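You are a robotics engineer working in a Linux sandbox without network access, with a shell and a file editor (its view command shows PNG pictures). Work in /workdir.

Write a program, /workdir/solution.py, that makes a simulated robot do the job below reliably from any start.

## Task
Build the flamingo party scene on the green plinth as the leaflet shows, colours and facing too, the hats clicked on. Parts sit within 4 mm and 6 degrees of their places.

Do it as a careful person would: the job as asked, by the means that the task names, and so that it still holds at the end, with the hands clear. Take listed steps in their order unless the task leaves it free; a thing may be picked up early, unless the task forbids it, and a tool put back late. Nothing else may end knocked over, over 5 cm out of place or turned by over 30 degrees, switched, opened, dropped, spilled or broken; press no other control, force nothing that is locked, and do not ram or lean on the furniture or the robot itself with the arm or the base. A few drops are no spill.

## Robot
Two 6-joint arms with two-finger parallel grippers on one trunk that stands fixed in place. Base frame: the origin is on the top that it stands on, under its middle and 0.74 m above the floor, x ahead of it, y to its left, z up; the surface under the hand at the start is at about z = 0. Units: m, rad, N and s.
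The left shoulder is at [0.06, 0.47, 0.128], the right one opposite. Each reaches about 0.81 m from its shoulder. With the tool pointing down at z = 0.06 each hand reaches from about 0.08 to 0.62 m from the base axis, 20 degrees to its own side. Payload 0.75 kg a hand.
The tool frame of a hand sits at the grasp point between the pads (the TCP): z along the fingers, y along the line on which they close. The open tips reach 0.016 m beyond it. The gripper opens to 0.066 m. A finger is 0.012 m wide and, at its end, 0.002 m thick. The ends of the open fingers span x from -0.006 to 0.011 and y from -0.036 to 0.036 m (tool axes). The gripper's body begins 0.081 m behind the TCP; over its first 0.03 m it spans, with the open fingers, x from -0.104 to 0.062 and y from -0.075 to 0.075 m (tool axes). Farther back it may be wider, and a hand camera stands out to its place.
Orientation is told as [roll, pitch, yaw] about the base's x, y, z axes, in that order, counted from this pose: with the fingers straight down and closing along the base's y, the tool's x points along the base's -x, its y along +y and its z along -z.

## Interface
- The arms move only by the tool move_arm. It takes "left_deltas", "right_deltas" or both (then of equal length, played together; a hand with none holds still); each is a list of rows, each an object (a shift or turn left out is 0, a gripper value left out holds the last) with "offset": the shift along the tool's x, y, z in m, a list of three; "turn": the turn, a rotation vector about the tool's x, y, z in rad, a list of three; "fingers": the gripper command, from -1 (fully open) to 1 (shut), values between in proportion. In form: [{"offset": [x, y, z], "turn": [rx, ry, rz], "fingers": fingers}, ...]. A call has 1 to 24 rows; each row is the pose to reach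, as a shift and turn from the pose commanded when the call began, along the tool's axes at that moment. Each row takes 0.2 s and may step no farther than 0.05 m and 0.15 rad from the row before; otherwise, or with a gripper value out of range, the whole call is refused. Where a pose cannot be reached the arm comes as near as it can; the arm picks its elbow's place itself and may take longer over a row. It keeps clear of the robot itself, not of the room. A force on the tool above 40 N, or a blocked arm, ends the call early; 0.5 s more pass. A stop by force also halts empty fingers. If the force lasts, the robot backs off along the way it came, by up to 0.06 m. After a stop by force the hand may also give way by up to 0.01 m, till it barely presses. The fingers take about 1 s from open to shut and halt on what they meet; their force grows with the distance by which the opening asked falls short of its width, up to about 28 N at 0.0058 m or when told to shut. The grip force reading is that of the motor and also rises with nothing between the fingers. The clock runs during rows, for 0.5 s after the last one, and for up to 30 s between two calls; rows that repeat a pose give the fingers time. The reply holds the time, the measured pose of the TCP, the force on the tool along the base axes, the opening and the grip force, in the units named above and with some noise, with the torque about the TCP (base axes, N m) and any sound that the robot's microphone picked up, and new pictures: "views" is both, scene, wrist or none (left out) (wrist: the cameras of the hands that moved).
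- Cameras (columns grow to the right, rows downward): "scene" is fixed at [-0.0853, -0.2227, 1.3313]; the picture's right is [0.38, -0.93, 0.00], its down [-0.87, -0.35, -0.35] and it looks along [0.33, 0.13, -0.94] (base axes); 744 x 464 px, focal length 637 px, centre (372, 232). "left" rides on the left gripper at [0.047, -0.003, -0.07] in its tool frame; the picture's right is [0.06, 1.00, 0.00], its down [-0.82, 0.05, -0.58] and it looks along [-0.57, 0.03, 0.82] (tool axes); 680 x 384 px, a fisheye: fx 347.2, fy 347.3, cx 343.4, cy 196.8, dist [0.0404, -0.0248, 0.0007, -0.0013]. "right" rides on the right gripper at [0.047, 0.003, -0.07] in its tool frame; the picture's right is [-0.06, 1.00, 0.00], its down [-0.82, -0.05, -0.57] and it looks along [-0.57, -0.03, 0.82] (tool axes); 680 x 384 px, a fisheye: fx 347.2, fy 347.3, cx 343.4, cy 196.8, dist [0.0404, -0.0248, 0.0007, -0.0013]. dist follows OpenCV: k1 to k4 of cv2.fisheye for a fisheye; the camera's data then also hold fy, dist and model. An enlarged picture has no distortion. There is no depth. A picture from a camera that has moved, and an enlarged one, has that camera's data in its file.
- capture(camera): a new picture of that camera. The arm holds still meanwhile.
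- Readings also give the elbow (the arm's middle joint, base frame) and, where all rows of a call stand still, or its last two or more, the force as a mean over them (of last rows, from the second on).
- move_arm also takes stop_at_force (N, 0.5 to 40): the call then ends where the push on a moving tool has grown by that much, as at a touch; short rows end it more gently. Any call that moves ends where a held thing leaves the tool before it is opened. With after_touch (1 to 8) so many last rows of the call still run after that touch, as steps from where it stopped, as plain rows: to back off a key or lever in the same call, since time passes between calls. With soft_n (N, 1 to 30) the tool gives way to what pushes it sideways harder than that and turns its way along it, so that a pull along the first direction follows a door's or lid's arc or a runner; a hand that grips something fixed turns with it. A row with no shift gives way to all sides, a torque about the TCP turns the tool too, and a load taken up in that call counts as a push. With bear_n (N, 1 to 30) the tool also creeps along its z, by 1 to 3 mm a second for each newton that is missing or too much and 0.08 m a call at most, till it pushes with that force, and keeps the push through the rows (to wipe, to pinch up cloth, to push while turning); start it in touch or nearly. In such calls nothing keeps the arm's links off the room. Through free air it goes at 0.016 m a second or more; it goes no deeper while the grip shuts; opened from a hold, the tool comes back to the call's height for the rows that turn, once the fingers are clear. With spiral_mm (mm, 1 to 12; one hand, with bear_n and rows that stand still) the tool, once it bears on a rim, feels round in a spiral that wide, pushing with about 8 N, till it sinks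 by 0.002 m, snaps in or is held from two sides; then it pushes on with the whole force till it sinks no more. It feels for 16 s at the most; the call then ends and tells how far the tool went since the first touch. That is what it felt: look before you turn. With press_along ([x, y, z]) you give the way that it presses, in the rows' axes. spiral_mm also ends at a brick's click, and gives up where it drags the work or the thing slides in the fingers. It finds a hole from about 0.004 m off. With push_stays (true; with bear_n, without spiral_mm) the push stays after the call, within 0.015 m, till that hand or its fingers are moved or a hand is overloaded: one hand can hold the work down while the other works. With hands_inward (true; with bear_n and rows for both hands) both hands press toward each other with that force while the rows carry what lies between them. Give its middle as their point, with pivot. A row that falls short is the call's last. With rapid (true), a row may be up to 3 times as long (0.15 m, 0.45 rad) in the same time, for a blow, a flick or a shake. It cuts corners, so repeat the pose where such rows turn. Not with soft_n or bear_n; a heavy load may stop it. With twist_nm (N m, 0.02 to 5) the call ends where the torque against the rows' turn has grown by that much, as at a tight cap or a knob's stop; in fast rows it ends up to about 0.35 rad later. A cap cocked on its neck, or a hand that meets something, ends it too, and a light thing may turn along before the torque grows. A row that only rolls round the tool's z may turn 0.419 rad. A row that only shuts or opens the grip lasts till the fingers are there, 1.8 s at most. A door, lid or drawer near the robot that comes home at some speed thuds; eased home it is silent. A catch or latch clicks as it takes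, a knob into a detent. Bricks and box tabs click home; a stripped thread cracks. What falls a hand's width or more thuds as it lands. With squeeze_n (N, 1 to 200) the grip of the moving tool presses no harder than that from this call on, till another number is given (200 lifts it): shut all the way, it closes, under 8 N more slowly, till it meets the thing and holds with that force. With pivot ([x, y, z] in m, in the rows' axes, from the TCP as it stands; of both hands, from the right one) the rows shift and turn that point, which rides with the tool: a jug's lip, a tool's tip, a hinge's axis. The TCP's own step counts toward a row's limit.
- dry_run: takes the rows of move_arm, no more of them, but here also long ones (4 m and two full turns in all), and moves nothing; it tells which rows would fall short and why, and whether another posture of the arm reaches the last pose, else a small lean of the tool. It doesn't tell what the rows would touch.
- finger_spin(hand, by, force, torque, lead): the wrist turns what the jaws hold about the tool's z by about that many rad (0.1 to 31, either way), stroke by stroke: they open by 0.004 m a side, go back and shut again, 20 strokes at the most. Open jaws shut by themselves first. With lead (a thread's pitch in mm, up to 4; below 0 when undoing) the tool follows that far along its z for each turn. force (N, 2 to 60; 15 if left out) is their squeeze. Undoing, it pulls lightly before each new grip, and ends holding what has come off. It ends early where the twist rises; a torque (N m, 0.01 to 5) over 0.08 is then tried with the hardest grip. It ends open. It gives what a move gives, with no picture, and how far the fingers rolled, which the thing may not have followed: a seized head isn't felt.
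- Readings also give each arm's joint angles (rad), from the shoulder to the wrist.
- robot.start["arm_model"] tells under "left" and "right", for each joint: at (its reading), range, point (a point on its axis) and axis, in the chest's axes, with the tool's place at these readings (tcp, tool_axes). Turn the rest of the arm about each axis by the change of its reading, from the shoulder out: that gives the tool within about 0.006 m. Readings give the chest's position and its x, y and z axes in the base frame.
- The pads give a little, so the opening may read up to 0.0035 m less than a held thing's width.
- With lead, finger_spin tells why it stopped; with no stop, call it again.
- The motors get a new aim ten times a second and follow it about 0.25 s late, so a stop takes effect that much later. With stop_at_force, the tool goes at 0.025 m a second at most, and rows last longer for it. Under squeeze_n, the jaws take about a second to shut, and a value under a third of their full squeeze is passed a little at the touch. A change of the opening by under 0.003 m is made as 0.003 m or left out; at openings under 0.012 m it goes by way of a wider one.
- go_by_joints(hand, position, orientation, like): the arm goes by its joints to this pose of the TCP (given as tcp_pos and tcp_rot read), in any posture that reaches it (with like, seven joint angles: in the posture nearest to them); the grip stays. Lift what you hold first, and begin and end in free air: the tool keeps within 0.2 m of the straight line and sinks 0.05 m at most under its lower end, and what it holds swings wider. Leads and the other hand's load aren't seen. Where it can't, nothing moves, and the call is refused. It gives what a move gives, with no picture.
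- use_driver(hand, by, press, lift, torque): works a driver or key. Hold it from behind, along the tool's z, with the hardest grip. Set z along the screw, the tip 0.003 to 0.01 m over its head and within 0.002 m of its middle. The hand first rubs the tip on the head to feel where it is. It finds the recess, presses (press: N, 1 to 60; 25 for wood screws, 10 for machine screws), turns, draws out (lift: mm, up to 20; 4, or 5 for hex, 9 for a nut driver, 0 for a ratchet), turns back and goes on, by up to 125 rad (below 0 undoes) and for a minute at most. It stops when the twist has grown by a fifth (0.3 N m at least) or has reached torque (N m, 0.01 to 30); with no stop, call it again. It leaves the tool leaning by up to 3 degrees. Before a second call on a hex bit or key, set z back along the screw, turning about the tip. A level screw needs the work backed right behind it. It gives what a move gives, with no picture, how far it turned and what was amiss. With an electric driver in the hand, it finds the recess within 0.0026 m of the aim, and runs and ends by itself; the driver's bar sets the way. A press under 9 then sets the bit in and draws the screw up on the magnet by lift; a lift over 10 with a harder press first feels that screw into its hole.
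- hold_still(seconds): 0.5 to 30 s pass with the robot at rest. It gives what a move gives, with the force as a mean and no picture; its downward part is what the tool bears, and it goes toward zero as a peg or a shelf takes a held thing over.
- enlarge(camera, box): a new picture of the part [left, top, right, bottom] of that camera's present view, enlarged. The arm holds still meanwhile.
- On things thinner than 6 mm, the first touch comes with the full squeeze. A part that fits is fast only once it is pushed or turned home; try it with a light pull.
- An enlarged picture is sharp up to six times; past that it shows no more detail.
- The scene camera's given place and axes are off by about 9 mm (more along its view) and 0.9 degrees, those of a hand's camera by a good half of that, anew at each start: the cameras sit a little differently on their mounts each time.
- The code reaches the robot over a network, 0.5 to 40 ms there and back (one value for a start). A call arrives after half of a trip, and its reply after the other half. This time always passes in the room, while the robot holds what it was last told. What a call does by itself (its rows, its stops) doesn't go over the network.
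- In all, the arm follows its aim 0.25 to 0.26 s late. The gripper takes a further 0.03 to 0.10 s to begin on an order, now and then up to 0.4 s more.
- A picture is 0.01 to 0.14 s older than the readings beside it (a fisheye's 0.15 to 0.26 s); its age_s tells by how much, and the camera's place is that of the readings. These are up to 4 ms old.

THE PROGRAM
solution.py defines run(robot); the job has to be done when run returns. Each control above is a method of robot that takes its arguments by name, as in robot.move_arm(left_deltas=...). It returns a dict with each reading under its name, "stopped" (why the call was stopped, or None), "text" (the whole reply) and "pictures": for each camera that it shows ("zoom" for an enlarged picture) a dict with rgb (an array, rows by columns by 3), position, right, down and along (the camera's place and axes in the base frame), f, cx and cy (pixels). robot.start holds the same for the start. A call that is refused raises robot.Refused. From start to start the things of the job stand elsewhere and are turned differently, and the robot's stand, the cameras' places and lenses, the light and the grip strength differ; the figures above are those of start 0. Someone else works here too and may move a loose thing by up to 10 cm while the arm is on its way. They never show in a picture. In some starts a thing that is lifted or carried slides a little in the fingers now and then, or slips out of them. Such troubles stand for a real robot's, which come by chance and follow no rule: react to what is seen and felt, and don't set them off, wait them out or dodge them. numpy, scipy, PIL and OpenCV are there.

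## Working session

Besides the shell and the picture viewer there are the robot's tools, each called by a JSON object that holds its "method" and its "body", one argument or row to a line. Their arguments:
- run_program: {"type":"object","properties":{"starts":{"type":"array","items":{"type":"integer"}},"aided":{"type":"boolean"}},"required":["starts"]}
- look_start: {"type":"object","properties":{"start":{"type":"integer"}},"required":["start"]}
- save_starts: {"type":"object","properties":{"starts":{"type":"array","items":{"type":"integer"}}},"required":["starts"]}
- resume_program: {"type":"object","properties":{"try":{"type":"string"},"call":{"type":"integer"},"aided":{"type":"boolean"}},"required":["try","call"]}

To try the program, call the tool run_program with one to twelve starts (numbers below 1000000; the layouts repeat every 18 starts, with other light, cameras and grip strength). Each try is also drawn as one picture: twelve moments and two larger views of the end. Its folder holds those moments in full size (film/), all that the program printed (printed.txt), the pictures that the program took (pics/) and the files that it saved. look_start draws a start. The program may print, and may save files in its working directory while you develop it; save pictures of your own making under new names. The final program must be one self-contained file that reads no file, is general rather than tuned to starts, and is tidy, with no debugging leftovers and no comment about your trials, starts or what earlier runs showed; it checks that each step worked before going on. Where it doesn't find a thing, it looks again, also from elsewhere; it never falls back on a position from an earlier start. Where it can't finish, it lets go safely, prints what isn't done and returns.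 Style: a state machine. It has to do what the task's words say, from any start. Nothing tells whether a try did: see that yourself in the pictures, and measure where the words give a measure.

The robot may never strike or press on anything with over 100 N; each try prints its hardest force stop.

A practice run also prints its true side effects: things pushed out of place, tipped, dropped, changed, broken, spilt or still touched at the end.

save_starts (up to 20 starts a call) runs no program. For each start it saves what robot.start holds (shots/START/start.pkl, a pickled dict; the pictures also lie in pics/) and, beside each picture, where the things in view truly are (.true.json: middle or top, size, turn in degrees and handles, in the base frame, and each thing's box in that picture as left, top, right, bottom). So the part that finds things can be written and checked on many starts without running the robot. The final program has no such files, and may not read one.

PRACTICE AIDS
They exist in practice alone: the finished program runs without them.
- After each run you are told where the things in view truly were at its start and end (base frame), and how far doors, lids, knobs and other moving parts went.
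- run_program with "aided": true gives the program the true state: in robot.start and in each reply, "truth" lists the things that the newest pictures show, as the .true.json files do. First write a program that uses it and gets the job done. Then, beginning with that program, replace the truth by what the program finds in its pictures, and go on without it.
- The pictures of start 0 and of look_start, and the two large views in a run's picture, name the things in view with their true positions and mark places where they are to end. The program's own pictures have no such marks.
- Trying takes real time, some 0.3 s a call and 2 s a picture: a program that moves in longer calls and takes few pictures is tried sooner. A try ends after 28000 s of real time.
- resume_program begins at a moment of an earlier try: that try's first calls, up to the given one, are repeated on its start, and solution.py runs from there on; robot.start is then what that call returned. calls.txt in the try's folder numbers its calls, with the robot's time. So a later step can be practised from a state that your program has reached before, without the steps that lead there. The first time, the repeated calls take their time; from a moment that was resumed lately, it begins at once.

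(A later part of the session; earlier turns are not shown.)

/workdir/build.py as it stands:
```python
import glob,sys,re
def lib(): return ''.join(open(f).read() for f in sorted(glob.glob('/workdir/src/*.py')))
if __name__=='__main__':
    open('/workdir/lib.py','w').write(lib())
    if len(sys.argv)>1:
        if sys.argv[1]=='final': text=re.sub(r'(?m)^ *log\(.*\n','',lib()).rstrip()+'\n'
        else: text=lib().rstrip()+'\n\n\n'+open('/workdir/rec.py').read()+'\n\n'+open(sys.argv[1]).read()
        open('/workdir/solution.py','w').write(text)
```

{"method": "run_program", "body": {
  "starts": [84,85,86,87,88,89,90,91,92,93,94,95]
}}

```text
start 84: the program ran to its end; ended at 1411 s after 763 calls; force stops 0; side effects: none; picture: runs/034_start84/film.png
truly, at the start (base frame, m): flamingo figure middle [0.427, 0.23, 0.067], turned -90.0 degrees; flamingo figure middle [0.427, 0.15, 0.061], turned -90.0 degrees; balloon bunch middle [0.377, 0.23, 0.03], turned -90.0 degrees; balloon bunch middle [0.377, 0.15, 0.03], turned -90.0 degrees; balloon bunch middle [0.327, 0.19, 0.03], turned -90.0 degrees; backdrop middle [0.477, 0.19, 0.091], turned -90.0 degrees; tall balloon middle [0.427, -0.346, 0.065], turned -90.0 degrees; tall balloon middle [0.468, -0.223, 0.065], turned -90.0 degrees; short balloon middle [0.349, -0.408, 0.007], turned -101.0 degrees; short balloon middle [0.508, -0.355, 0.009], turned 134.0 degrees; tall balloon middle [0.466, -0.304, 0.065], turned -90.0 degrees; tall balloon middle [0.428, -0.264, 0.065], turned -90.0 degrees; short balloon middle [0.428, -0.124, 0.013], turned 74.0 degrees; short balloon middle [0.518, -0.152, 0.01], turned -30.0 degrees; toy present middle [0.276, -0.279, 0.02], turned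 69.0 degrees; toy present middle [0.164, -0.18, 0.014], turned -20.0 degrees
truly, at the end (base frame, m): flamingo figure middle [0.323, -0.009, 0.071], turned -90.0 degrees; flamingo figure middle [0.323, -0.079, 0.065], turned 90.0 degrees; balloon bunch middle [0.265, 0.016, 0.034], turned -90.0 degrees; balloon bunch middle [0.293, -0.045, 0.034], turned -90.0 degrees; balloon bunch middle [0.265, -0.107, 0.034], turned -90.0 degrees; backdrop middle [0.355, -0.045, 0.095], turned -90.0 degrees; tall balloon middle [0.357, 0.037, 0.068], turned -60.0 degrees; tall balloon middle [0.33, 0.067, 0.069], turned -105.0 degrees; short balloon middle [0.311, 0.038, 0.049], turned 3.0 degrees; short balloon middle [0.284, 0.067, 0.049], turned 49.0 degrees; tall balloon middle [0.352, -0.13, 0.068], turned -76.0 degrees; tall balloon middle [0.333, -0.159, 0.069], turned -60.0 degrees; short balloon middle [0.309, -0.127, 0.049], turned 90.0 degrees; short balloon middle [0.283, -0.156, 0.049], turned -101.0 degrees; toy present middle [0.264, -0.029, 0.026], turned 90.0 degrees; toy present middle [0.265, -0.063, 0.026], turned -1.0 degrees
The scene is built.

start 85: the program ran to its end; ended at 2127 s after 1130 calls; force stops 0; side effects: none; picture: runs/034_start85/film.png
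truly, at the start (base frame, m): flamingo figure middle [0.377, 0.23, 0.067], turned -90.0 degrees; flamingo figure middle [0.377, 0.15, 0.061], turned -90.0 degrees; balloon bunch middle [0.327, 0.23, 0.03], turned -90.0 degrees; balloon bunch middle [0.327, 0.15, 0.03], turned -90.0 degrees; balloon bunch middle [0.277, 0.19, 0.03], turned -90.0 degrees; backdrop middle [0.427, 0.19, 0.091], turned -90.0 degrees; tall balloon middle [0.377, -0.346, 0.065], turned -90.0 degrees; tall balloon middle [0.418, -0.224, 0.065], turned -90.0 degrees; short balloon middle [0.332, -0.305, 0.045], turned -90.0 degrees; short balloon middle [0.313, -0.289, 0.029], turned -162.0 degrees; tall balloon middle [0.416, -0.304, 0.065], turned -90.0 degrees; tall balloon middle [0.378, -0.264, 0.065], turned -90.0 degrees; short balloon middle [0.45, -0.174, 0.011], turned -111.0 degrees; short balloon middle [0.428, -0.121, 0.013], turned 28.0 degrees; toy present middle [0.243, -0.452, 0.014], turned 163.0 degrees; toy present middle [0.176, -0.073, 0.02], turned 19.0 degrees
truly, at the end (base frame, m): flamingo figure middle [0.3, -0.051, 0.071], turned -91.0 degrees; flamingo figure middle [0.294, -0.121, 0.065], turned 89.0 degrees; balloon bunch middle [0.24, -0.024, 0.034], turned -91.0 degrees; balloon bunch middle [0.267, -0.087, 0.034], turned -91.0 degrees; balloon bunch middle [0.238, -0.148, 0.034], turned -91.0 degrees; backdrop middle [0.453, 0.145, 0.091], turned -89.0 degrees; tall balloon middle [0.328, -0.005, 0.068], turned -112.0 degrees; tall balloon middle [0.307, 0.028, 0.068], turned -8.0 degrees; short balloon middle [0.286, -0.005, 0.049], turned -47.0 degrees; short balloon middle [0.261, 0.024, 0.049], turned -106.0 degrees; tall balloon middle [0.33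, -0.174, 0.069], turned -54.0 degrees; tall balloon middle [0.305, -0.196, 0.069], turned -77.0 degrees; short balloon middle [0.28, -0.17, 0.049], turned 74.0 degrees; short balloon middle [0.255, -0.198, 0.049], turned 104.0 degrees; toy present middle [0.239, -0.068, 0.026], turned -91.0 degrees; toy present middle [0.238, -0.103, 0.026], turned -2.0 degrees
Not done: the pale backdrop is not in its place (the pale backdrop was not found).

start 86: the program ran to its end; ended at 1310 s after 709 calls; force stops 0; side effects: none; picture: runs/034_start86/film.png
truly, at the start (base frame, m): flamingo figure middle [0.427, 0.23, 0.067], turned -90.0 degrees; flamingo figure middle [0.427, 0.15, 0.061], turned -90.0 degrees; balloon bunch middle [0.377, 0.23, 0.03], turned -90.0 degrees; balloon bunch middle [0.377, 0.15, 0.03], turned -90.0 degrees; balloon bunch middle [0.327, 0.19, 0.03], turned -90.0 degrees; backdrop middle [0.477, 0.19, 0.091], turned -90.0 degrees; tall balloon middle [0.427, -0.346, 0.065], turned -90.0 degrees; tall balloon middle [0.467, -0.224, 0.065], turned -90.0 degrees; short balloon middle [0.326, -0.307, 0.025], turned -59.0 degrees; short balloon middle [0.504, -0.286, 0.013], turned 11.0 degrees; tall balloon middle [0.466, -0.304, 0.065], turned -90.0 degrees; tall balloon middle [0.428, -0.264, 0.065], turned -90.0 degrees; short balloon middle [0.47, -0.073, 0.013], turned 83.0 degrees; short balloon middle [0.425, 0.034, 0.013], turned -116.0 degrees; toy present middle [0.278, -0.361, 0.02], turned 76.0 degrees; toy present middle [0.213, 0.09, 0.02], turned -105.0 degrees
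truly, at the end (base frame, m): flamingo figure middle [0.322, -0.009, 0.071], turned -90.0 degrees; flamingo figure middle [0.322, -0.078, 0.065], turned 89.0 degrees; balloon bunch middle [0.265, 0.018, 0.034], turned -90.0 degrees; balloon bunch middle [0.293, -0.044, 0.034], turned -90.0 degrees; balloon bunch middle [0.264, -0.106, 0.034], turned -90.0 degrees; backdrop middle [0.354, -0.045, 0.095], turned -90.0 degrees; tall balloon middle [0.353, 0.04, 0.069], turned -58.0 degrees; tall balloon middle [0.331, 0.065, 0.068], turned -31.0 degrees; short balloon middle [0.307, 0.038, 0.049], turned -17.0 degrees; short balloon middle [0.286, 0.066, 0.049], turned 121.0 degrees; tall balloon middle [0.353, -0.127, 0.069], turned -75.0 degrees; tall balloon middle [0.332, -0.16, 0.069], turned -75.0 degrees; short balloon middle [0.309, -0.126, 0.049], turned 88.0 degrees; short balloon middle [0.283, -0.153, 0.049], turned 65.0 degrees; toy present middle [0.265, -0.028, 0.026], turned 180.0 degrees; toy present middle [0.265, -0.062, 0.026], turned -90.0 degrees
The scene is built.

start 87: the program ran to its end; ended at 1360 s after 735 calls; force stops 0; side effects: none; picture: runs/034_start87/film.png
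truly, at the start (base frame, m): flamingo figure middle [0.427, 0.23, 0.067], turned -90.0 degrees; flamingo figure middle [0.427, 0.15, 0.061], turned -90.0 degrees; balloon bunch middle [0.377, 0.23, 0.03], turned -90.0 degrees; balloon bunch middle [0.377, 0.15, 0.03], turned -90.0 degrees; balloon bunch middle [0.327, 0.19, 0.03], turned -90.0 degrees; backdrop middle [0.477, 0.19, 0.091], turned -90.0 degrees; tall balloon middle [0.426, -0.346, 0.065], turned -90.0 degrees; tall balloon middle [0.468, -0.224, 0.065], turned -90.0 degrees; short balloon middle [0.382, -0.305, 0.045], turned -90.0 degrees; short balloon middle [0.302, -0.252, 0.013], turned -15.0 degrees; tall balloon middle [0.466, -0.304, 0.065], turned -90.0 degrees; tall balloon middle [0.427, -0.264, 0.065], turned -90.0 degrees; short balloon middle [0.495, -0.174, 0.013], turned 16.0 degrees; short balloon middle [0.386, -0.167, 0.013], turned -55.0 degrees; toy present middle [0.214, -0.4, 0.014], turned -102.0 degrees; toy present middle [0.113, -0.17, 0.014], turned -135.0 degrees
truly, at the end (base frame, m): flamingo figure middle [0.319, -0.009, 0.071], turned -90.0 degrees; flamingo figure middle [0.321, -0.079, 0.065], turned 90.0 degrees; balloon bunch middle [0.264, 0.017, 0.034], turned -90.0 degrees; balloon bunch middle [0.291, -0.045, 0.034], turned -91.0 degrees; balloon bunch middle [0.263, -0.107, 0.034], turned -90.0 degrees; backdrop middle [0.357, -0.045, 0.095], turned -90.0 degrees; tall balloon middle [0.354, 0.041, 0.069], turned -29.0 degrees; tall balloon middle [0.33, 0.067, 0.069], turned -60.0 degrees; short balloon middle [0.309, 0.038, 0.049], turned -63.0 degrees; short balloon middle [0.284, 0.065, 0.049], turned 117.0 degrees; tall balloon middle [0.353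, -0.128, 0.069], turned -76.0 degrees; tall balloon middle [0.33, -0.161, 0.069], turned -77.0 degrees; short balloon middle [0.307, -0.128, 0.049], turned -165.0 degrees; short balloon middle [0.281, -0.157, 0.049], turned -76.0 degrees; toy present middle [0.263, -0.029, 0.026], turned 0.0 degrees; toy present middle [0.263, -0.063, 0.026], turned -90.0 degrees
The scene is built.

start 88: the program ran to its end; ended at 1395 s after 750 calls; force stops 0; side effects: none; picture: runs/034_start88/film.png
truly, at the start (base frame, m): flamingo figure middle [0.377, 0.23, 0.067], turned -90.0 degrees; flamingo figure middle [0.377, 0.15, 0.061], turned -90.0 degrees; balloon bunch middle [0.327, 0.23, 0.03], turned -90.0 degrees; balloon bunch middle [0.327, 0.15, 0.03], turned -90.0 degrees; balloon bunch middle [0.277, 0.19, 0.03], turned -90.0 degrees; backdrop middle [0.427, 0.19, 0.091], turned -90.0 degrees; tall balloon middle [0.376, -0.346, 0.065], turned -90.0 degrees; tall balloon middle [0.417, -0.224, 0.065], turned -90.0 degrees; short balloon middle [0.458, -0.391, 0.007], turned 160.0 degrees; short balloon middle [0.31, -0.308, 0.029], turned 162.0 degrees; tall balloon middle [0.416, -0.304, 0.065], turned -90.0 degrees; tall balloon middle [0.377, -0.264, 0.065], turned -90.0 degrees; short balloon middle [0.393, -0.191, 0.013], turned -44.0 degrees; short balloon middle [0.404, -0.138, 0.013], turned 146.0 degrees; toy present middle [0.232, -0.303, 0.02], turned 158.0 degrees; toy present middle [0.178, -0.227, 0.02], turned 115.0 degrees
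truly, at the end (base frame, m): flamingo figure middle [0.273, -0.009, 0.071], turned -90.0 degrees; flamingo figure middle [0.276, -0.078, 0.065], turned 90.0 degrees; balloon bunch middle [0.216, 0.017, 0.034], turned -91.0 degrees; balloon bunch middle [0.244, -0.045, 0.034], turned -90.0 degrees; balloon bunch middle [0.215, -0.107, 0.034], turned -90.0 degrees; backdrop middle [0.306, -0.044, 0.095], turned -90.0 degrees; tall balloon middle [0.305, 0.038, 0.069], turned -28.0 degrees; tall balloon middle [0.284, 0.064, 0.069], turned -15.0 degrees; short balloon middle [0.259, 0.037, 0.049], turned -75.0 degrees; short balloon middle [0.234, 0.063, 0.049], turned 45.0 degrees; tall balloon middle [0.305, -0.127, 0.069], turned -62.0 degrees; tall balloon middle [0.287, -0.157, 0.069], turned -76.0 degrees; short balloon middle [0.261, -0.128, 0.049], turned -24.0 degrees; short balloon middle [0.234, -0.154, 0.049], turned 80.0 degrees; toy present middle [0.215, -0.028, 0.026], turned -180.0 degrees; toy present middle [0.215, -0.062, 0.026], turned 178.0 degrees
The scene is built.

start 89: the program ran to its end; ended at 1524 s after 835 calls; force stops 0; side effects: none; picture: runs/034_start89/film.png
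truly, at the start (base frame, m): flamingo figure middle [0.427, 0.23, 0.067], turned -90.0 degrees; flamingo figure middle [0.427, 0.15, 0.061], turned -90.0 degrees; balloon bunch middle [0.377, 0.23, 0.03], turned -90.0 degrees; balloon bunch middle [0.377, 0.15, 0.03], turned -90.0 degrees; balloon bunch middle [0.327, 0.19, 0.03], turned -90.0 degrees; backdrop middle [0.477, 0.19, 0.091], turned -90.0 degrees; tall balloon middle [0.427, -0.346, 0.065], turned -90.0 degrees; tall balloon middle [0.468, -0.223, 0.065], turned -90.0 degrees; short balloon middle [0.351, -0.383, 0.009], turned -71.0 degrees; short balloon middle [0.306, -0.283, 0.013], turned 170.0 degrees; tall balloon middle [0.466, -0.304, 0.065], turned -90.0 degrees; tall balloon middle [0.428, -0.264, 0.065], turned -90.0 degrees; short balloon middle [0.458, 0.03, 0.013], turned -55.0 degrees; short balloon middle [0.382, -0.225, 0.045], turned -90.0 degrees; toy present middle [0.297, -0.402, 0.014], turned -49.0 degrees; toy present middle [0.145, -0.175, 0.014], turned -111.0 degrees
truly, at the end (base frame, m): flamingo figure middle [0.323, -0.008, 0.071], turned -90.0 degrees; flamingo figure middle [0.323, -0.078, 0.065], turned 90.0 degrees; balloon bunch middle [0.265, 0.018, 0.034], turned -90.0 degrees; balloon bunch middle [0.293, -0.044, 0.034], turned -90.0 degrees; balloon bunch middle [0.265, -0.106, 0.034], turned -90.0 degrees; backdrop middle [0.355, -0.044, 0.095], turned -90.0 degrees; tall balloon middle [0.358, 0.041, 0.069], turned -39.0 degrees; tall balloon middle [0.336, 0.067, 0.069], turned -135.0 degrees; short balloon middle [0.311, 0.039, 0.049], turned -152.0 degrees; short balloon middle [0.285, 0.068, 0.049], turned 100.0 degrees; tall balloon middle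 [0.351, -0.13, 0.069], turned -75.0 degrees; tall balloon middle [0.332, -0.154, 0.069], turned -61.0 degrees; short balloon middle [0.31, -0.128, 0.049], turned 78.0 degrees; short balloon middle [0.284, -0.154, 0.049], turned -89.0 degrees; toy present middle [0.264, -0.027, 0.026], turned -1.0 degrees; toy present middle [0.265, -0.061, 0.026], turned -91.0 degrees
The scene is built.

start 90: the program ran to its end; ended at 1305 s after 699 calls; force stops 0; side effects: none; picture: runs/034_start90/film.png
truly, at the start (base frame, m): flamingo figure middle [0.427, 0.23, 0.067], turned -90.0 degrees; flamingo figure middle [0.427, 0.15, 0.061], turned -90.0 degrees; balloon bunch middle [0.377, 0.23, 0.03], turned -90.0 degrees; balloon bunch middle [0.377, 0.15, 0.03], turned -90.0 degrees; balloon bunch middle [0.327, 0.19, 0.03], turned -90.0 degrees; backdrop middle [0.477, 0.19, 0.091], turned -90.0 degrees; tall balloon middle [0.427, -0.346, 0.065], turned -90.0 degrees; tall balloon middle [0.467, -0.224, 0.065], turned -90.0 degrees; short balloon middle [0.394, -0.36, 0.026], turned -59.0 degrees; short balloon middle [0.484, -0.373, 0.011], turned 122.0 degrees; tall balloon middle [0.466, -0.304, 0.065], turned -90.0 degrees; tall balloon middle [0.428, -0.264, 0.065], turned -90.0 degrees; short balloon middle [0.315, -0.21, 0.013], turned 158.0 degrees; short balloon middle [0.433, -0.148, 0.013], turned -61.0 degrees; toy present middle [0.239, -0.387, 0.014], turned 92.0 degrees; toy present middle [0.234, -0.215, 0.02], turned 71.0 degrees
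truly, at the end (base frame, m): flamingo figure middle [0.323, -0.009, 0.071], turned -90.0 degrees; flamingo figure middle [0.322, -0.079, 0.065], turned 90.0 degrees; balloon bunch middle [0.265, 0.017, 0.034], turned -90.0 degrees; balloon bunch middle [0.293, -0.045, 0.034], turned -91.0 degrees; balloon bunch middle [0.264, -0.107, 0.034], turned -90.0 degrees; backdrop middle [0.357, -0.045, 0.095], turned -90.0 degrees; tall balloon middle [0.356, 0.037, 0.069], turned -58.0 degrees; tall balloon middle [0.33, 0.068, 0.069], turned -14.0 degrees; short balloon middle [0.31, 0.035, 0.049], turned -41.0 degrees; short balloon middle [0.284, 0.063, 0.049], turned 105.0 degrees; tall balloon middle [0.354, -0.133, 0.069], turned -75.0 degrees; tall balloon middle [0.335, -0.157, 0.069], turned -75.0 degrees; short balloon middle [0.309, -0.128, 0.049], turned 44.0 degrees; short balloon middle [0.284, -0.155, 0.049], turned 109.0 degrees; toy present middle [0.264, -0.029, 0.026], turned 179.0 degrees; toy present middle [0.265, -0.062, 0.026], turned 89.0 degrees
The scene is built.

start 91: the program ran to its end; ended at 1342 s after 708 calls; force stops 0; side effects: none; picture: runs/034_start91/film.png
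truly, at the start (base frame, m): flamingo figure middle [0.427, 0.23, 0.067], turned -90.0 degrees; flamingo figure middle [0.427, 0.15, 0.061], turned -90.0 degrees; balloon bunch middle [0.377, 0.23, 0.03], turned -90.0 degrees; balloon bunch middle [0.377, 0.15, 0.03], turned -90.0 degrees; balloon bunch middle [0.327, 0.19, 0.03], turned -90.0 degrees; backdrop middle [0.477, 0.19, 0.091], turned -90.0 degrees; tall balloon middle [0.427, -0.346, 0.065], turned -90.0 degrees; tall balloon middle [0.468, -0.223, 0.065], turned -90.0 degrees; short balloon middle [0.421, -0.385, 0.007], turned 81.0 degrees; short balloon middle [0.33, -0.305, 0.027], turned -51.0 degrees; tall balloon middle [0.466, -0.304, 0.065], turned -90.0 degrees; tall balloon middle [0.428, -0.264, 0.065], turned -90.0 degrees; short balloon middle [0.424, -0.17, 0.013], turned 35.0 degrees; short balloon middle [0.514, -0.083, 0.011], turned -119.0 degrees; toy present middle [0.214, -0.357, 0.02], turned -32.0 degrees; toy present middle [0.289, -0.194, 0.02], turned -26.0 degrees
truly, at the end (base frame, m): flamingo figure middle [0.323, -0.008, 0.071], turned -90.0 degrees; flamingo figure middle [0.323, -0.078, 0.065], turned 90.0 degrees; balloon bunch middle [0.266, 0.018, 0.034], turned -90.0 degrees; balloon bunch middle [0.294, -0.044, 0.034], turned -90.0 degrees; balloon bunch middle [0.265, -0.106, 0.034], turned -90.0 degrees; backdrop middle [0.357, -0.044, 0.095], turned -90.0 degrees; tall balloon middle [0.354, 0.043, 0.069], turned -85.0 degrees; tall balloon middle [0.333, 0.07, 0.069], turned -56.0 degrees; short balloon middle [0.309, 0.038, 0.049], turned 176.0 degrees; short balloon middle [0.285, 0.066, 0.049], turned -87.0 degrees; tall balloon middle [0.355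, -0.126, 0.069], turned -76.0 degrees; tall balloon middle [0.33, -0.155, 0.069], turned -75.0 degrees; short balloon middle [0.309, -0.126, 0.049], turned 173.0 degrees; short balloon middle [0.285, -0.156, 0.049], turned 91.0 degrees; toy present middle [0.265, -0.028, 0.026], turned 0.0 degrees; toy present middle [0.266, -0.061, 0.026], turned -1.0 degrees
The scene is built.

start 92: the program ran to its end; ended at 1327 s after 719 calls; force stops 0; side effects: none; picture: runs/034_start92/film.png
truly, at the start (base frame, m): flamingo figure middle [0.427, 0.23, 0.067], turned -90.0 degrees; flamingo figure middle [0.427, 0.15, 0.061], turned -90.0 degrees; balloon bunch middle [0.377, 0.23, 0.03], turned -90.0 degrees; balloon bunch middle [0.377, 0.15, 0.03], turned -90.0 degrees; balloon bunch middle [0.327, 0.19, 0.03], turned -90.0 degrees; backdrop middle [0.477, 0.19, 0.091], turned -90.0 degrees; tall balloon middle [0.426, -0.346, 0.065], turned -90.0 degrees; tall balloon middle [0.468, -0.224, 0.065], turned -90.0 degrees; short balloon middle [0.519, -0.309, 0.009], turned 18.0 degrees; short balloon middle [0.371, -0.415, 0.007], turned -83.0 degrees; tall balloon middle [0.466, -0.304, 0.065], turned -90.0 degrees; tall balloon middle [0.427, -0.264, 0.065], turned -90.0 degrees; short balloon middle [0.444, -0.118, 0.013], turned 137.0 degrees; short balloon middle [0.49, 0.005, 0.013], turned -26.0 degrees; toy present middle [0.302, -0.318, 0.02], turned -111.0 degrees; toy present middle [0.115, -0.157, 0.014], turned 80.0 degrees
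truly, at the end (base frame, m): flamingo figure middle [0.322, -0.009, 0.071], turned -91.0 degrees; flamingo figure middle [0.322, -0.079, 0.065], turned 90.0 degrees; balloon bunch middle [0.265, 0.017, 0.034], turned -91.0 degrees; balloon bunch middle [0.292, -0.045, 0.034], turned -90.0 degrees; balloon bunch middle [0.264, -0.107, 0.034], turned -90.0 degrees; backdrop middle [0.358, -0.045, 0.095], turned -90.0 degrees; tall balloon middle [0.354, 0.037, 0.069], turned -42.0 degrees; tall balloon middle [0.33, 0.067, 0.069], turned -137.0 degrees; short balloon middle [0.31, 0.038, 0.049], turned -165.0 degrees; short balloon middle [0.285, 0.065, 0.049], turned 0.0 degrees; tall balloon middle [0.351, -0.131, 0.068], turned -75.0 degrees; tall balloon middle [0.332, -0.16, 0.069], turned -58.0 degrees; short balloon middle [0.309, -0.126, 0.049], turned 75.0 degrees; short balloon middle [0.282, -0.156, 0.049], turned 103.0 degrees; toy present middle [0.264, -0.028, 0.026], turned 89.0 degrees; toy present middle [0.264, -0.063, 0.026], turned 89.0 degrees
The scene is built.

start 93: the program ran to its end; ended at 1426 s after 773 calls; force stops 0; side effects: none; picture: runs/034_start93/film.png
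truly, at the start (base frame, m): flamingo figure middle [0.427, 0.23, 0.067], turned -90.0 degrees; flamingo figure middle [0.427, 0.15, 0.061], turned -90.0 degrees; balloon bunch middle [0.377, 0.23, 0.03], turned -90.0 degrees; balloon bunch middle [0.377, 0.15, 0.03], turned -90.0 degrees; balloon bunch middle [0.327, 0.19, 0.03], turned -90.0 degrees; backdrop middle [0.477, 0.19, 0.091], turned -90.0 degrees; tall balloon middle [0.426, -0.346, 0.065], turned -90.0 degrees; tall balloon middle [0.468, -0.224, 0.065], turned -90.0 degrees; short balloon middle [0.523, -0.395, 0.007], turned 104.0 degrees; short balloon middle [0.349, -0.385, 0.007], turned -79.0 degrees; tall balloon middle [0.466, -0.304, 0.065], turned -90.0 degrees; tall balloon middle [0.427, -0.264, 0.065], turned -90.0 degrees; short balloon middle [0.465, -0.065, 0.013], turned -32.0 degrees; short balloon middle [0.407, -0.149, 0.013], turned -29.0 degrees; toy present middle [0.261, -0.391, 0.008], turned -4.0 degrees; toy present middle [0.185, -0.173, 0.014], turned 91.0 degrees
truly, at the end (base frame, m): flamingo figure middle [0.318, -0.011, 0.071], turned -90.0 degrees; flamingo figure middle [0.32, -0.081, 0.065], turned 90.0 degrees; balloon bunch middle [0.262, 0.015, 0.034], turned -90.0 degrees; balloon bunch middle [0.29, -0.047, 0.034], turned -90.0 degrees; balloon bunch middle [0.261, -0.108, 0.034], turned -90.0 degrees; backdrop middle [0.356, -0.047, 0.095], turned -90.0 degrees; tall balloon middle [0.353, 0.035, 0.069], turned -103.0 degrees; tall balloon middle [0.334, 0.065, 0.069], turned -136.0 degrees; short balloon middle [0.307, 0.034, 0.049], turned -162.0 degrees; short balloon middle [0.281, 0.062, 0.049], turned 116.0 degrees; tall balloon middle [0.348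, -0.131, 0.069], turned -76.0 degrees; tall balloon middle [0.327, -0.158, 0.069], turned -60.0 degrees; short balloon middle [0.304, -0.13, 0.049], turned 170.0 degrees; short balloon middle [0.28, -0.156, 0.049], turned 131.0 degrees; toy present middle [0.262, -0.03, 0.026], turned 89.0 degrees; toy present middle [0.261, -0.064, 0.026], turned 89.0 degrees
The scene is built.

start 94: the program ran to its end; ended at 1368 s after 728 calls; force stops 0; side effects: none; picture: runs/034_start94/film.png
truly, at the start (base frame, m): flamingo figure middle [0.427, 0.23, 0.067], turned -90.0 degrees; flamingo figure middle [0.427, 0.15, 0.061], turned -90.0 degrees; balloon bunch middle [0.377, 0.23, 0.03], turned -90.0 degrees; balloon bunch middle [0.377, 0.15, 0.03], turned -90.0 degrees; balloon bunch middle [0.327, 0.19, 0.03], turned -90.0 degrees; backdrop middle [0.477, 0.19, 0.091], turned -90.0 degrees; tall balloon middle [0.426, -0.346, 0.065], turned -90.0 degrees; tall balloon middle [0.468, -0.224, 0.065], turned -90.0 degrees; short balloon middle [0.499, -0.37, 0.009], turned -31.0 degrees; short balloon middle [0.34, -0.377, 0.01], turned 72.0 degrees; tall balloon middle [0.466, -0.304, 0.065], turned -90.0 degrees; tall balloon middle [0.427, -0.264, 0.065], turned -90.0 degrees; short balloon middle [0.321, -0.234, 0.023], turned 136.0 degrees; short balloon middle [0.416, 0.024, 0.013], turned -128.0 degrees; toy present middle [0.221, -0.329, 0.02], turned 26.0 degrees; toy present middle [0.221, -0.2, 0.02], turned -114.0 degrees
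truly, at the end (base frame, m): flamingo figure middle [0.323, -0.009, 0.071], turned -90.0 degrees; flamingo figure middle [0.323, -0.078, 0.065], turned 90.0 degrees; balloon bunch middle [0.265, 0.018, 0.034], turned -90.0 degrees; balloon bunch middle [0.293, -0.044, 0.034], turned -90.0 degrees; balloon bunch middle [0.265, -0.106, 0.034], turned -90.0 degrees; backdrop middle [0.359, -0.045, 0.095], turned -90.0 degrees; tall balloon middle [0.357, 0.038, 0.069], turned -59.0 degrees; tall balloon middle [0.333, 0.064, 0.069], turned -105.0 degrees; short balloon middle [0.308, 0.036, 0.049], turned 144.0 degrees; short balloon middle [0.285, 0.065, 0.049], turned 77.0 degrees; tall balloon middle [0.355, -0.127, 0.069], turned -75.0 degrees; tall balloon middle [0.336, -0.157, 0.069], turned -75.0 degrees; short balloon middle [0.307, -0.129, 0.049], turned -138.0 degrees; short balloon middle [0.284, -0.155, 0.049], turned 115.0 degrees; toy present middle [0.265, -0.028, 0.026], turned 90.0 degrees; toy present middle [0.265, -0.062, 0.026], turned -90.0 degrees
The scene is built.

start 95: the program ran to its end; ended at 1303 s after 701 calls; force stops 0; side effects: none; picture: runs/034_start95/film.png
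truly, at the start (base frame, m): flamingo figure middle [0.427, 0.23, 0.067], turned -90.0 degrees; flamingo figure middle [0.427, 0.15, 0.061], turned -90.0 degrees; balloon bunch middle [0.377, 0.23, 0.03], turned -90.0 degrees; balloon bunch middle [0.377, 0.15, 0.03], turned -90.0 degrees; balloon bunch middle [0.327, 0.19, 0.03], turned -90.0 degrees; backdrop middle [0.477, 0.19, 0.091], turned -90.0 degrees; tall balloon middle [0.427, -0.346, 0.065], turned -90.0 degrees; tall balloon middle [0.468, -0.223, 0.065], turned -90.0 degrees; short balloon middle [0.505, -0.356, 0.012], turned 177.0 degrees; short balloon middle [0.302, -0.266, 0.013], turned 164.0 degrees; tall balloon middle [0.466, -0.304, 0.065], turned -90.0 degrees; tall balloon middle [0.428, -0.264, 0.065], turned -90.0 degrees; short balloon middle [0.342, -0.265, 0.045], turned -90.0 degrees; short balloon middle [0.46, 0.026, 0.013], turned -59.0 degrees; toy present middle [0.291, -0.408, 0.014], turned 65.0 degrees; toy present middle [0.282, -0.195, 0.02], turned -124.0 degrees
truly, at the end (base frame, m): flamingo figure middle [0.324, -0.01, 0.071], turned -90.0 degrees; flamingo figure middle [0.324, -0.079, 0.065], turned 90.0 degrees; balloon bunch middle [0.266, 0.017, 0.034], turned -90.0 degrees; balloon bunch middle [0.294, -0.045, 0.034], turned -90.0 degrees; balloon bunch middle [0.266, -0.107, 0.034], turned -90.0 degrees; backdrop middle [0.358, -0.045, 0.095], turned -90.0 degrees; tall balloon middle [0.356, 0.038, 0.069], turned -58.0 degrees; tall balloon middle [0.334, 0.07, 0.069], turned -15.0 degrees; short balloon middle [0.308, 0.038, 0.049], turned -37.0 degrees; short balloon middle [0.286, 0.065, 0.049], turned 73.0 degrees; tall balloon middle [0.359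, -0.13, 0.069], turned -75.0 degrees; tall balloon middle [0.333, -0.155, 0.069], turned -75.0 degrees; short balloon middle [0.309, -0.128, 0.049], turned -60.0 degrees; short balloon middle [0.287, -0.154, 0.049], turned 99.0 degrees; toy present middle [0.265, -0.028, 0.026], turned -180.0 degrees; toy present middle [0.265, -0.062, 0.026], turned -91.0 degrees
The scene is built.
```

```bash
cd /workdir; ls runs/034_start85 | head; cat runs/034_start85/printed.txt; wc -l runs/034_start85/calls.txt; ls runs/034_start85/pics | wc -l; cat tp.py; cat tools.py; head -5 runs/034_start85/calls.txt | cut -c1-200
```

```text
calls.txt
film
film.png
pics
printed.txt
solution.py
Not done: the pale backdrop is not in its place (the pale backdrop was not found).
1130 runs/034_start85/calls.txt
578
"""tp.py RUN START lo hi [cols] [w]: tile of a try's pictures with numbers lo..hi -> viz/a.png"""
import sys,glob,os,cv2,numpy as np
run,s,lo,hi=map(int,sys.argv[1:5]);cols=int(sys.argv[5]) if len(sys.argv)>5 else 5;w=int(sys.argv[6]) if len(sys.argv)>6 else 380
d=sorted(glob.glob('/workdir/runs/%03d_start%d*'%(run,s)),key=len)[0]
fs=[f for f in sorted(glob.glob(d+'/pics/*.png'),key=lambda f:int(os.path.basename(f).split('_')[0])) if lo<=int(os.path.basename(f).split('_')[0])<=hi]
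ims=[]
for f in fs:
    im=cv2.imread(f)[::-1,::-1];im=cv2.resize(im,(w,int(im.shape[0]*w/im.shape[1])),interpolation=cv2.INTER_AREA)
    im=np.ascontiguousarray(np.pad(im,((0,w-im.shape[0]),(0,0),(0,0))));cv2.putText(im,os.path.basename(f)[:-4],(4,16),0,.55,(0,0,255),2);ims.append(im)
while len(ims)%cols: ims.append(ims[0]*0)
cv2.imwrite('/workdir/viz/a.png',np.vstack([np.hstack(ims[i:i+cols]) for i in range(0,len(ims),cols)]))
import sys,pickle,glob,json,time,os; sys.path.insert(0,'/workdir')
import build; open('/workdir/lib.py','w').write(build.lib()); exec(compile(build.lib(),'/workdir/lib.py','exec'))
os.path.exists('/workdir/viz/a.png') and os.remove('/workdir/viz/a.png')
np.set_printoptions(precision=2,suppress=True,linewidth=200)
def unpack(o):
    o=dict(o)
    if 'pictures' in o: o['pictures']={c:{**p,'rgb':cv2.imdecode(p['rgb'],1) if p['rgb'].ndim<3 else p['rgb']} for c,p in o['pictures'].items()}
    return o
def load(d): return [(n,k,unpack(o),t) for n,k,o,t in pickle.load(open(d+'/log.pkl','rb'))]
class Fake:
    Refused=KeyError
    def __init__(s,start): s.start=start
def arms_of(start):
    r=Fake(start);A={n:Arm(r,n) for n in SHOULDERS};A['left'].other=A['right'];A['right'].other=A['left'];return A
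def tile(ims,cols,w=None,f='viz/a.png'):
    ims=[np.clip(i,0,255).astype('u1') for i in ims]
    if w: ims=[cv2.resize(i,(w,int(i.shape[0]*w/i.shape[1])),interpolation=cv2.INTER_AREA if w<i.shape[1] else cv2.INTER_CUBIC) for i in ims]
    H=max(i.shape[0] for i in ims);W=max(i.shape[1] for i in ims)
    ims=[np.pad(i,((0,H-i.shape[0]),(0,W-i.shape[1]),(0,0))) for i in ims]
    while len(ims)%cols: ims.append(ims[0]*0)
    cv2.imwrite('/workdir/'+f,np.vstack([np.hstack(ims[i:i+cols]) for i in range(0,len(ims),cols)])[:,:,::-1])
def sdir(i): return '/workdir/runs/%s_start%d'%('012' if i<3 else '013' if i<15 else '014',i)
def survey(i):
    L=load(sdir(i));A=arms_of(L[0][2]);V=[];truth={}
    for n,k,o,t in L:
        for a in A.values(): a.read(o) if 'left_tcp_pos' in o else 0
        if t=='view':
            for c,p in o['pictures'].items(): V.append(View(A[c],p))
        for th in o.get('truth',[]): truth[(th['name'],tuple(np.round(th['centre'],2)))]=th
    return A,V,list(truth.values())
def calibrated(i):
    A,V,truth=survey(i);f='/workdir/cache/cal%d.pkl'%i
    if not os.path.exists(f):
        os.makedirs('/workdir/cache',exist_ok=True);P=calibrate(list(A.values()),V)
        pickle.dump((P,{n:(a.offsets,a.mount,a.base,a.blind,a.gains) for n,a in A.items()}),open(f,'wb'))
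    P,C=pickle.load(open(f,'rb'))
    for n,a in A.items(): a.offsets,a.mount,a.base,a.blind,a.gains=C[n]
    for v in V: v.place();v.develop()
    return A,V,P,truth
def mosaic(V,O,U,W,ur,wr,s=1.):
    w,u=np.meshgrid(np.arange(wr[1],wr[0],-s),np.arange(ur[0],ur[1],s),indexing='ij')
    Xs=O+(u[...,None]*U+w[...,None]*W)*MM;st=[]
    for v in V:
        c=v.sample(v.project(Xs));c[~v.covers(Xs)|(norm(Xs-v.eye,axis=-1)>.5)]=np.nan;st.append(c.astype('f2'))
    st=np.sort(np.array(st),0);n=np.isfinite(st).sum(0)
    return np.nan_to_num(np.take_along_axis(st,(np.maximum(n-1,0)//2)[None],0)[0].astype('f4'))
def grid(im,ur,wr,s,g=10,lab=2):
    im=np.ascontiguousarray(np.clip(im,0,255).astype('u1'));ov=im.copy()
    for a in range(int(np.ceil(ur[0]/g))*g,int(ur[1])+1,g):
        x=int(round((a-ur[0])/s));cv2.line(ov,(x,0),(x,9999),(0,255,255),1)
        if a%(lab*g)==0:[cv2.putText(i,str(a),(x+1,12),0,.4,(255,0,0)) for i in (im,ov)]
    for a in range(int(np.ceil(wr[0]/g))*g,int(wr[1])+1,g):
        y=int(round((wr[1]-a)/s));cv2.line(ov,(0,y),(9999,y),(0,255,255),1)
        if a%(lab*g)==0:[cv2.putText(i,str(a),(1,y-1),0,.4,(255,0,0)) for i in (im,ov)]
    return cv2.addWeighted(im,.75,ov,.25,0)
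def rect(V,O,U,W,ur,wr,s,g=10,gam=1): return grid(255*(mosaic(V,np.array(O),np.array(U),np.array(W),ur,wr,s)/255)**gam,ur,wr,s,g)
def zooms(d,A): return [View(A[k['camera']],o['pictures']['zoom']) for n,k,o,t in load(d) if n=='enlarge']

import copy
def scene_of(i,fresh=False):
    A,V,P,tr=calibrated(i);f='/workdir/cache/scene%d.pkl'%i
    if fresh or not os.path.exists(f):
        S=Scene(P,V);pickle.dump({k:v for k,v in S.__dict__.items() if k!='parts'},open(f,'wb'))
    S=Scene.__new__(Scene);S.__dict__.update(pickle.load(open(f,'rb')));S.parts=kit()
    g='/workdir/cache/parts%d.pkl'%i
    if os.path.exists(g):
        for p,T in zip(S.parts[:9]+S.parts[9:11][::-1]+S.parts[11:],pickle.load(open(g,"rb"))): p.T=T
    return A,V,S,tr
def overlay(v,parts,crop=None,size=300,T=None):
    """draws outlines; crop=(point,half metres)"""
    im=v.rgb;o=np.zeros(2);k=1.
    if crop is not None:
        c=v.project(crop[0]);h=crop[1]/v.pixel_size(crop[0]);o=c-h;k=size/(2*h)
        im=cv2.warpAffine(im,np.array([[k,0,-k*o[0]],[0,k,-k*o[1]]]),(size,size),flags=cv2.INTER_CUBIC)
    im=im.copy()
    for p in parts:
        if p.T is None and T is None: continue
        pts=outline(p.shape,p.T if T is None else T,v,4/k)[0]
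        for u in (v.project(pts)-o)*k:
            if abs(u).max()<5000: cv2.circle(im,(int(u[0]*8),int(u[1]*8)),7,(255,0,0) if p.colour in('teal','blue','beige','purple') else (0,0,255),-1,cv2.LINE_AA,3)
    return im[::-1,::-1]
exec(compile(open('/workdir/rec.py').read(),'/workdir/rec.py','exec'))
def rundir(n,s=None): return sorted(glob.glob('/workdir/runs/%03d_start%s*'%(n,'' if s is None else s)),key=len)[0]
def calls(d): return pickle.load(open(d+'/log.pkl','rb'))
def state(d,call,name='*'): return restore(sorted(glob.glob('%s/s%04d_%s.pkl'%(d,call,name)),key=os.path.getmtime)[0],None)[0]
def views_in(d,job,lo,hi):
    """views rebuilt from the pictures of this try's own calls lo..hi (1-based index in log.pkl)"""
    V=[];L=calls(d);A={a.side:a for a in job.arms};files=[f for f in sorted(glob.glob(d+'/pics/*.png'),key=lambda f:int(os.path.basename(f).split('_')[0])) if int(os.path.basename(f).split('_')[0])>0]
    files=files[len(files)-sum(len(o.get('pictures',{})) for n,k,o,t in L):];j=0
    for i,(n,k,o,t) in enumerate(L,1):
        if 'left_tcp_pos' in o and i<=hi:
            for a in job.arms: a.read(o)
        for c,p in o.get('pictures',{}).items():
            f=files[j];j+=1
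            if lo<=i<=hi and k['camera']!='scene': V.append(View(A[k['camera']],{**p,'rgb':cv2.imread(f)[:,:,::-1]}))
    return V
def draw_rims(v,S,im=None):
    im=v.rgb.copy() if im is None else im
    for u in v.project(apply(S.plinth,RIMS)):
        if abs(u).max()<5000: cv2.circle(im,(int(u[0]*8),int(u[1]*8)),7,(255,0,255),-1,cv2.LINE_AA,3)
    return im
def show(job,parts=None,views=None,rims=True):
    ims=[]
    for v in views or job.views:
        im=np.ascontiguousarray(overlay(v,parts or [job.part])[::-1,::-1])
        ims.append((draw_rims(v,job.scene,im) if rims else im)[::-1,::-1])
    return ims
def after(run,s,call,name='recover'):
    """the first saved state of that name after the call"""
    f=[x for x in sorted(glob.glob(rundir(run,s)+'/s*_%s.pkl'%name)) if int(os.path.basename(x)[1:5])>call][0]
    return restore(f,None)[0]
def log(*a): print(*[round(x,3) if isinstance(x,float) else x for x in a])
1 0.8 s go_by_joints
2 2.9 s move_arm
3 3.7 s go_by_joints
4 6.2 s move_arm
5 9.4 s move_arm
```

View /workdir/runs/034_start85/film.png

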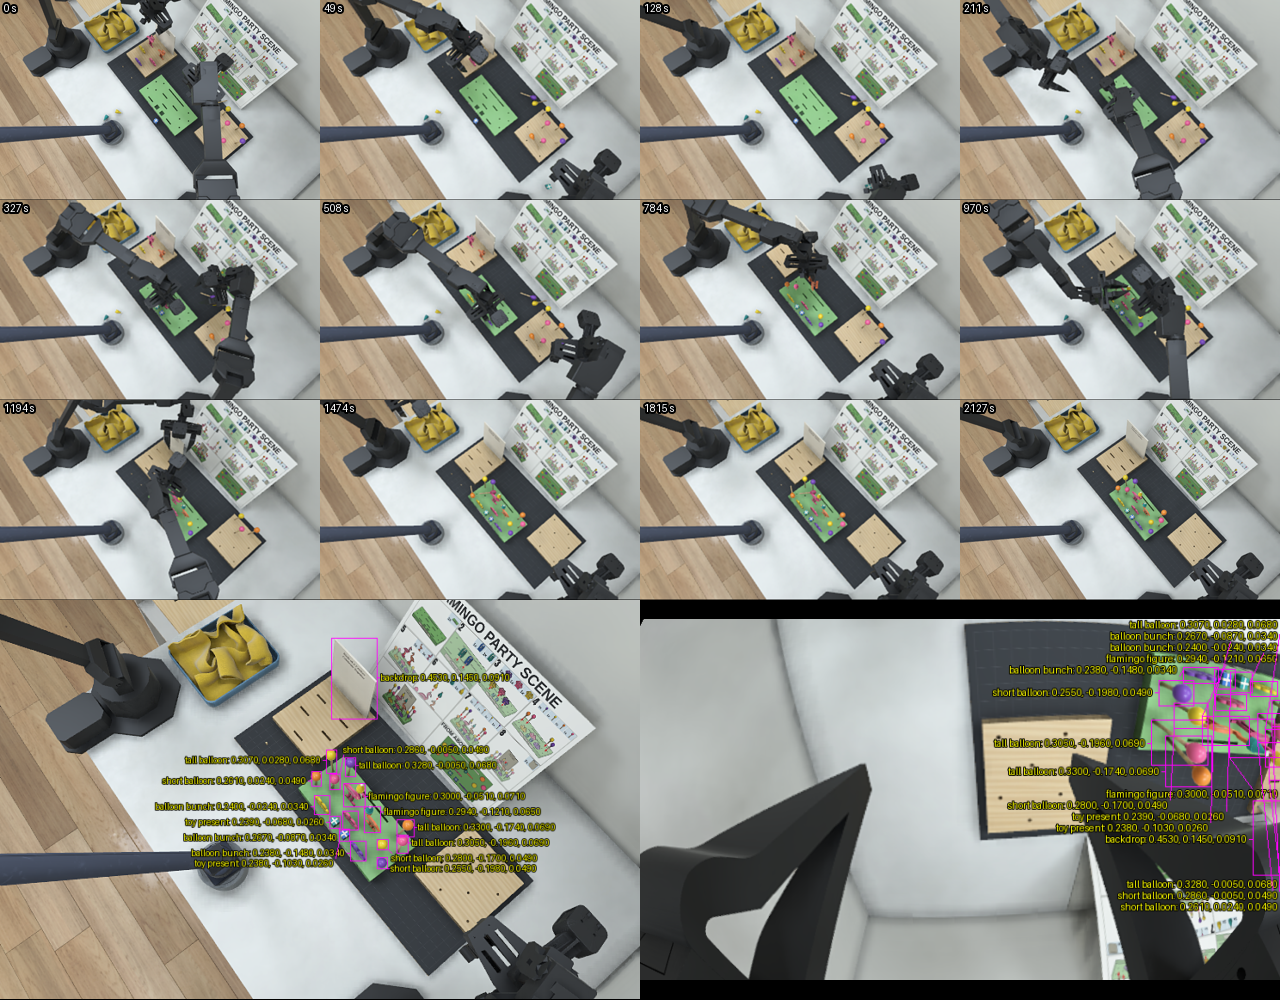

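```bash
cd /workdir && ls runs/034_start85/film; python3 - <<'EOF'
import cv2,glob,numpy as np
fs=sorted(glob.glob('runs/034_start85/film/*'))
ims=[cv2.imread(f) for f in fs]
print([i.shape for i in ims])
sel=[ims[i] for i in (2,3,4,11)]
b=cv2.addWeighted(ims[2],.5,ims[11],.5,0)
sel=[cv2.resize(i,(640,400)) for i in (ims[2],ims[3],ims[6],b)]
cv2.imwrite('viz/a.png',np.vstack([np.hstack(sel[:2]),np.hstack(sel[2:])]))
EOF
```

```text
00_0s.png
01_49s.png
02_128s.png
03_211s.png
04_327s.png
05_508s.png
06_784s.png
07_970s.png
08_1194s.png
09_1474s.png
10_1815s.png
11_2127s.png
[(400, 640, 3), (400, 640, 3), (400, 640, 3), (400, 640, 3), (400, 640, 3), (400, 640, 3), (400, 640, 3), (400, 640, 3), (400, 640, 3), (400, 640, 3), (400, 640, 3), (400, 640, 3)]
```

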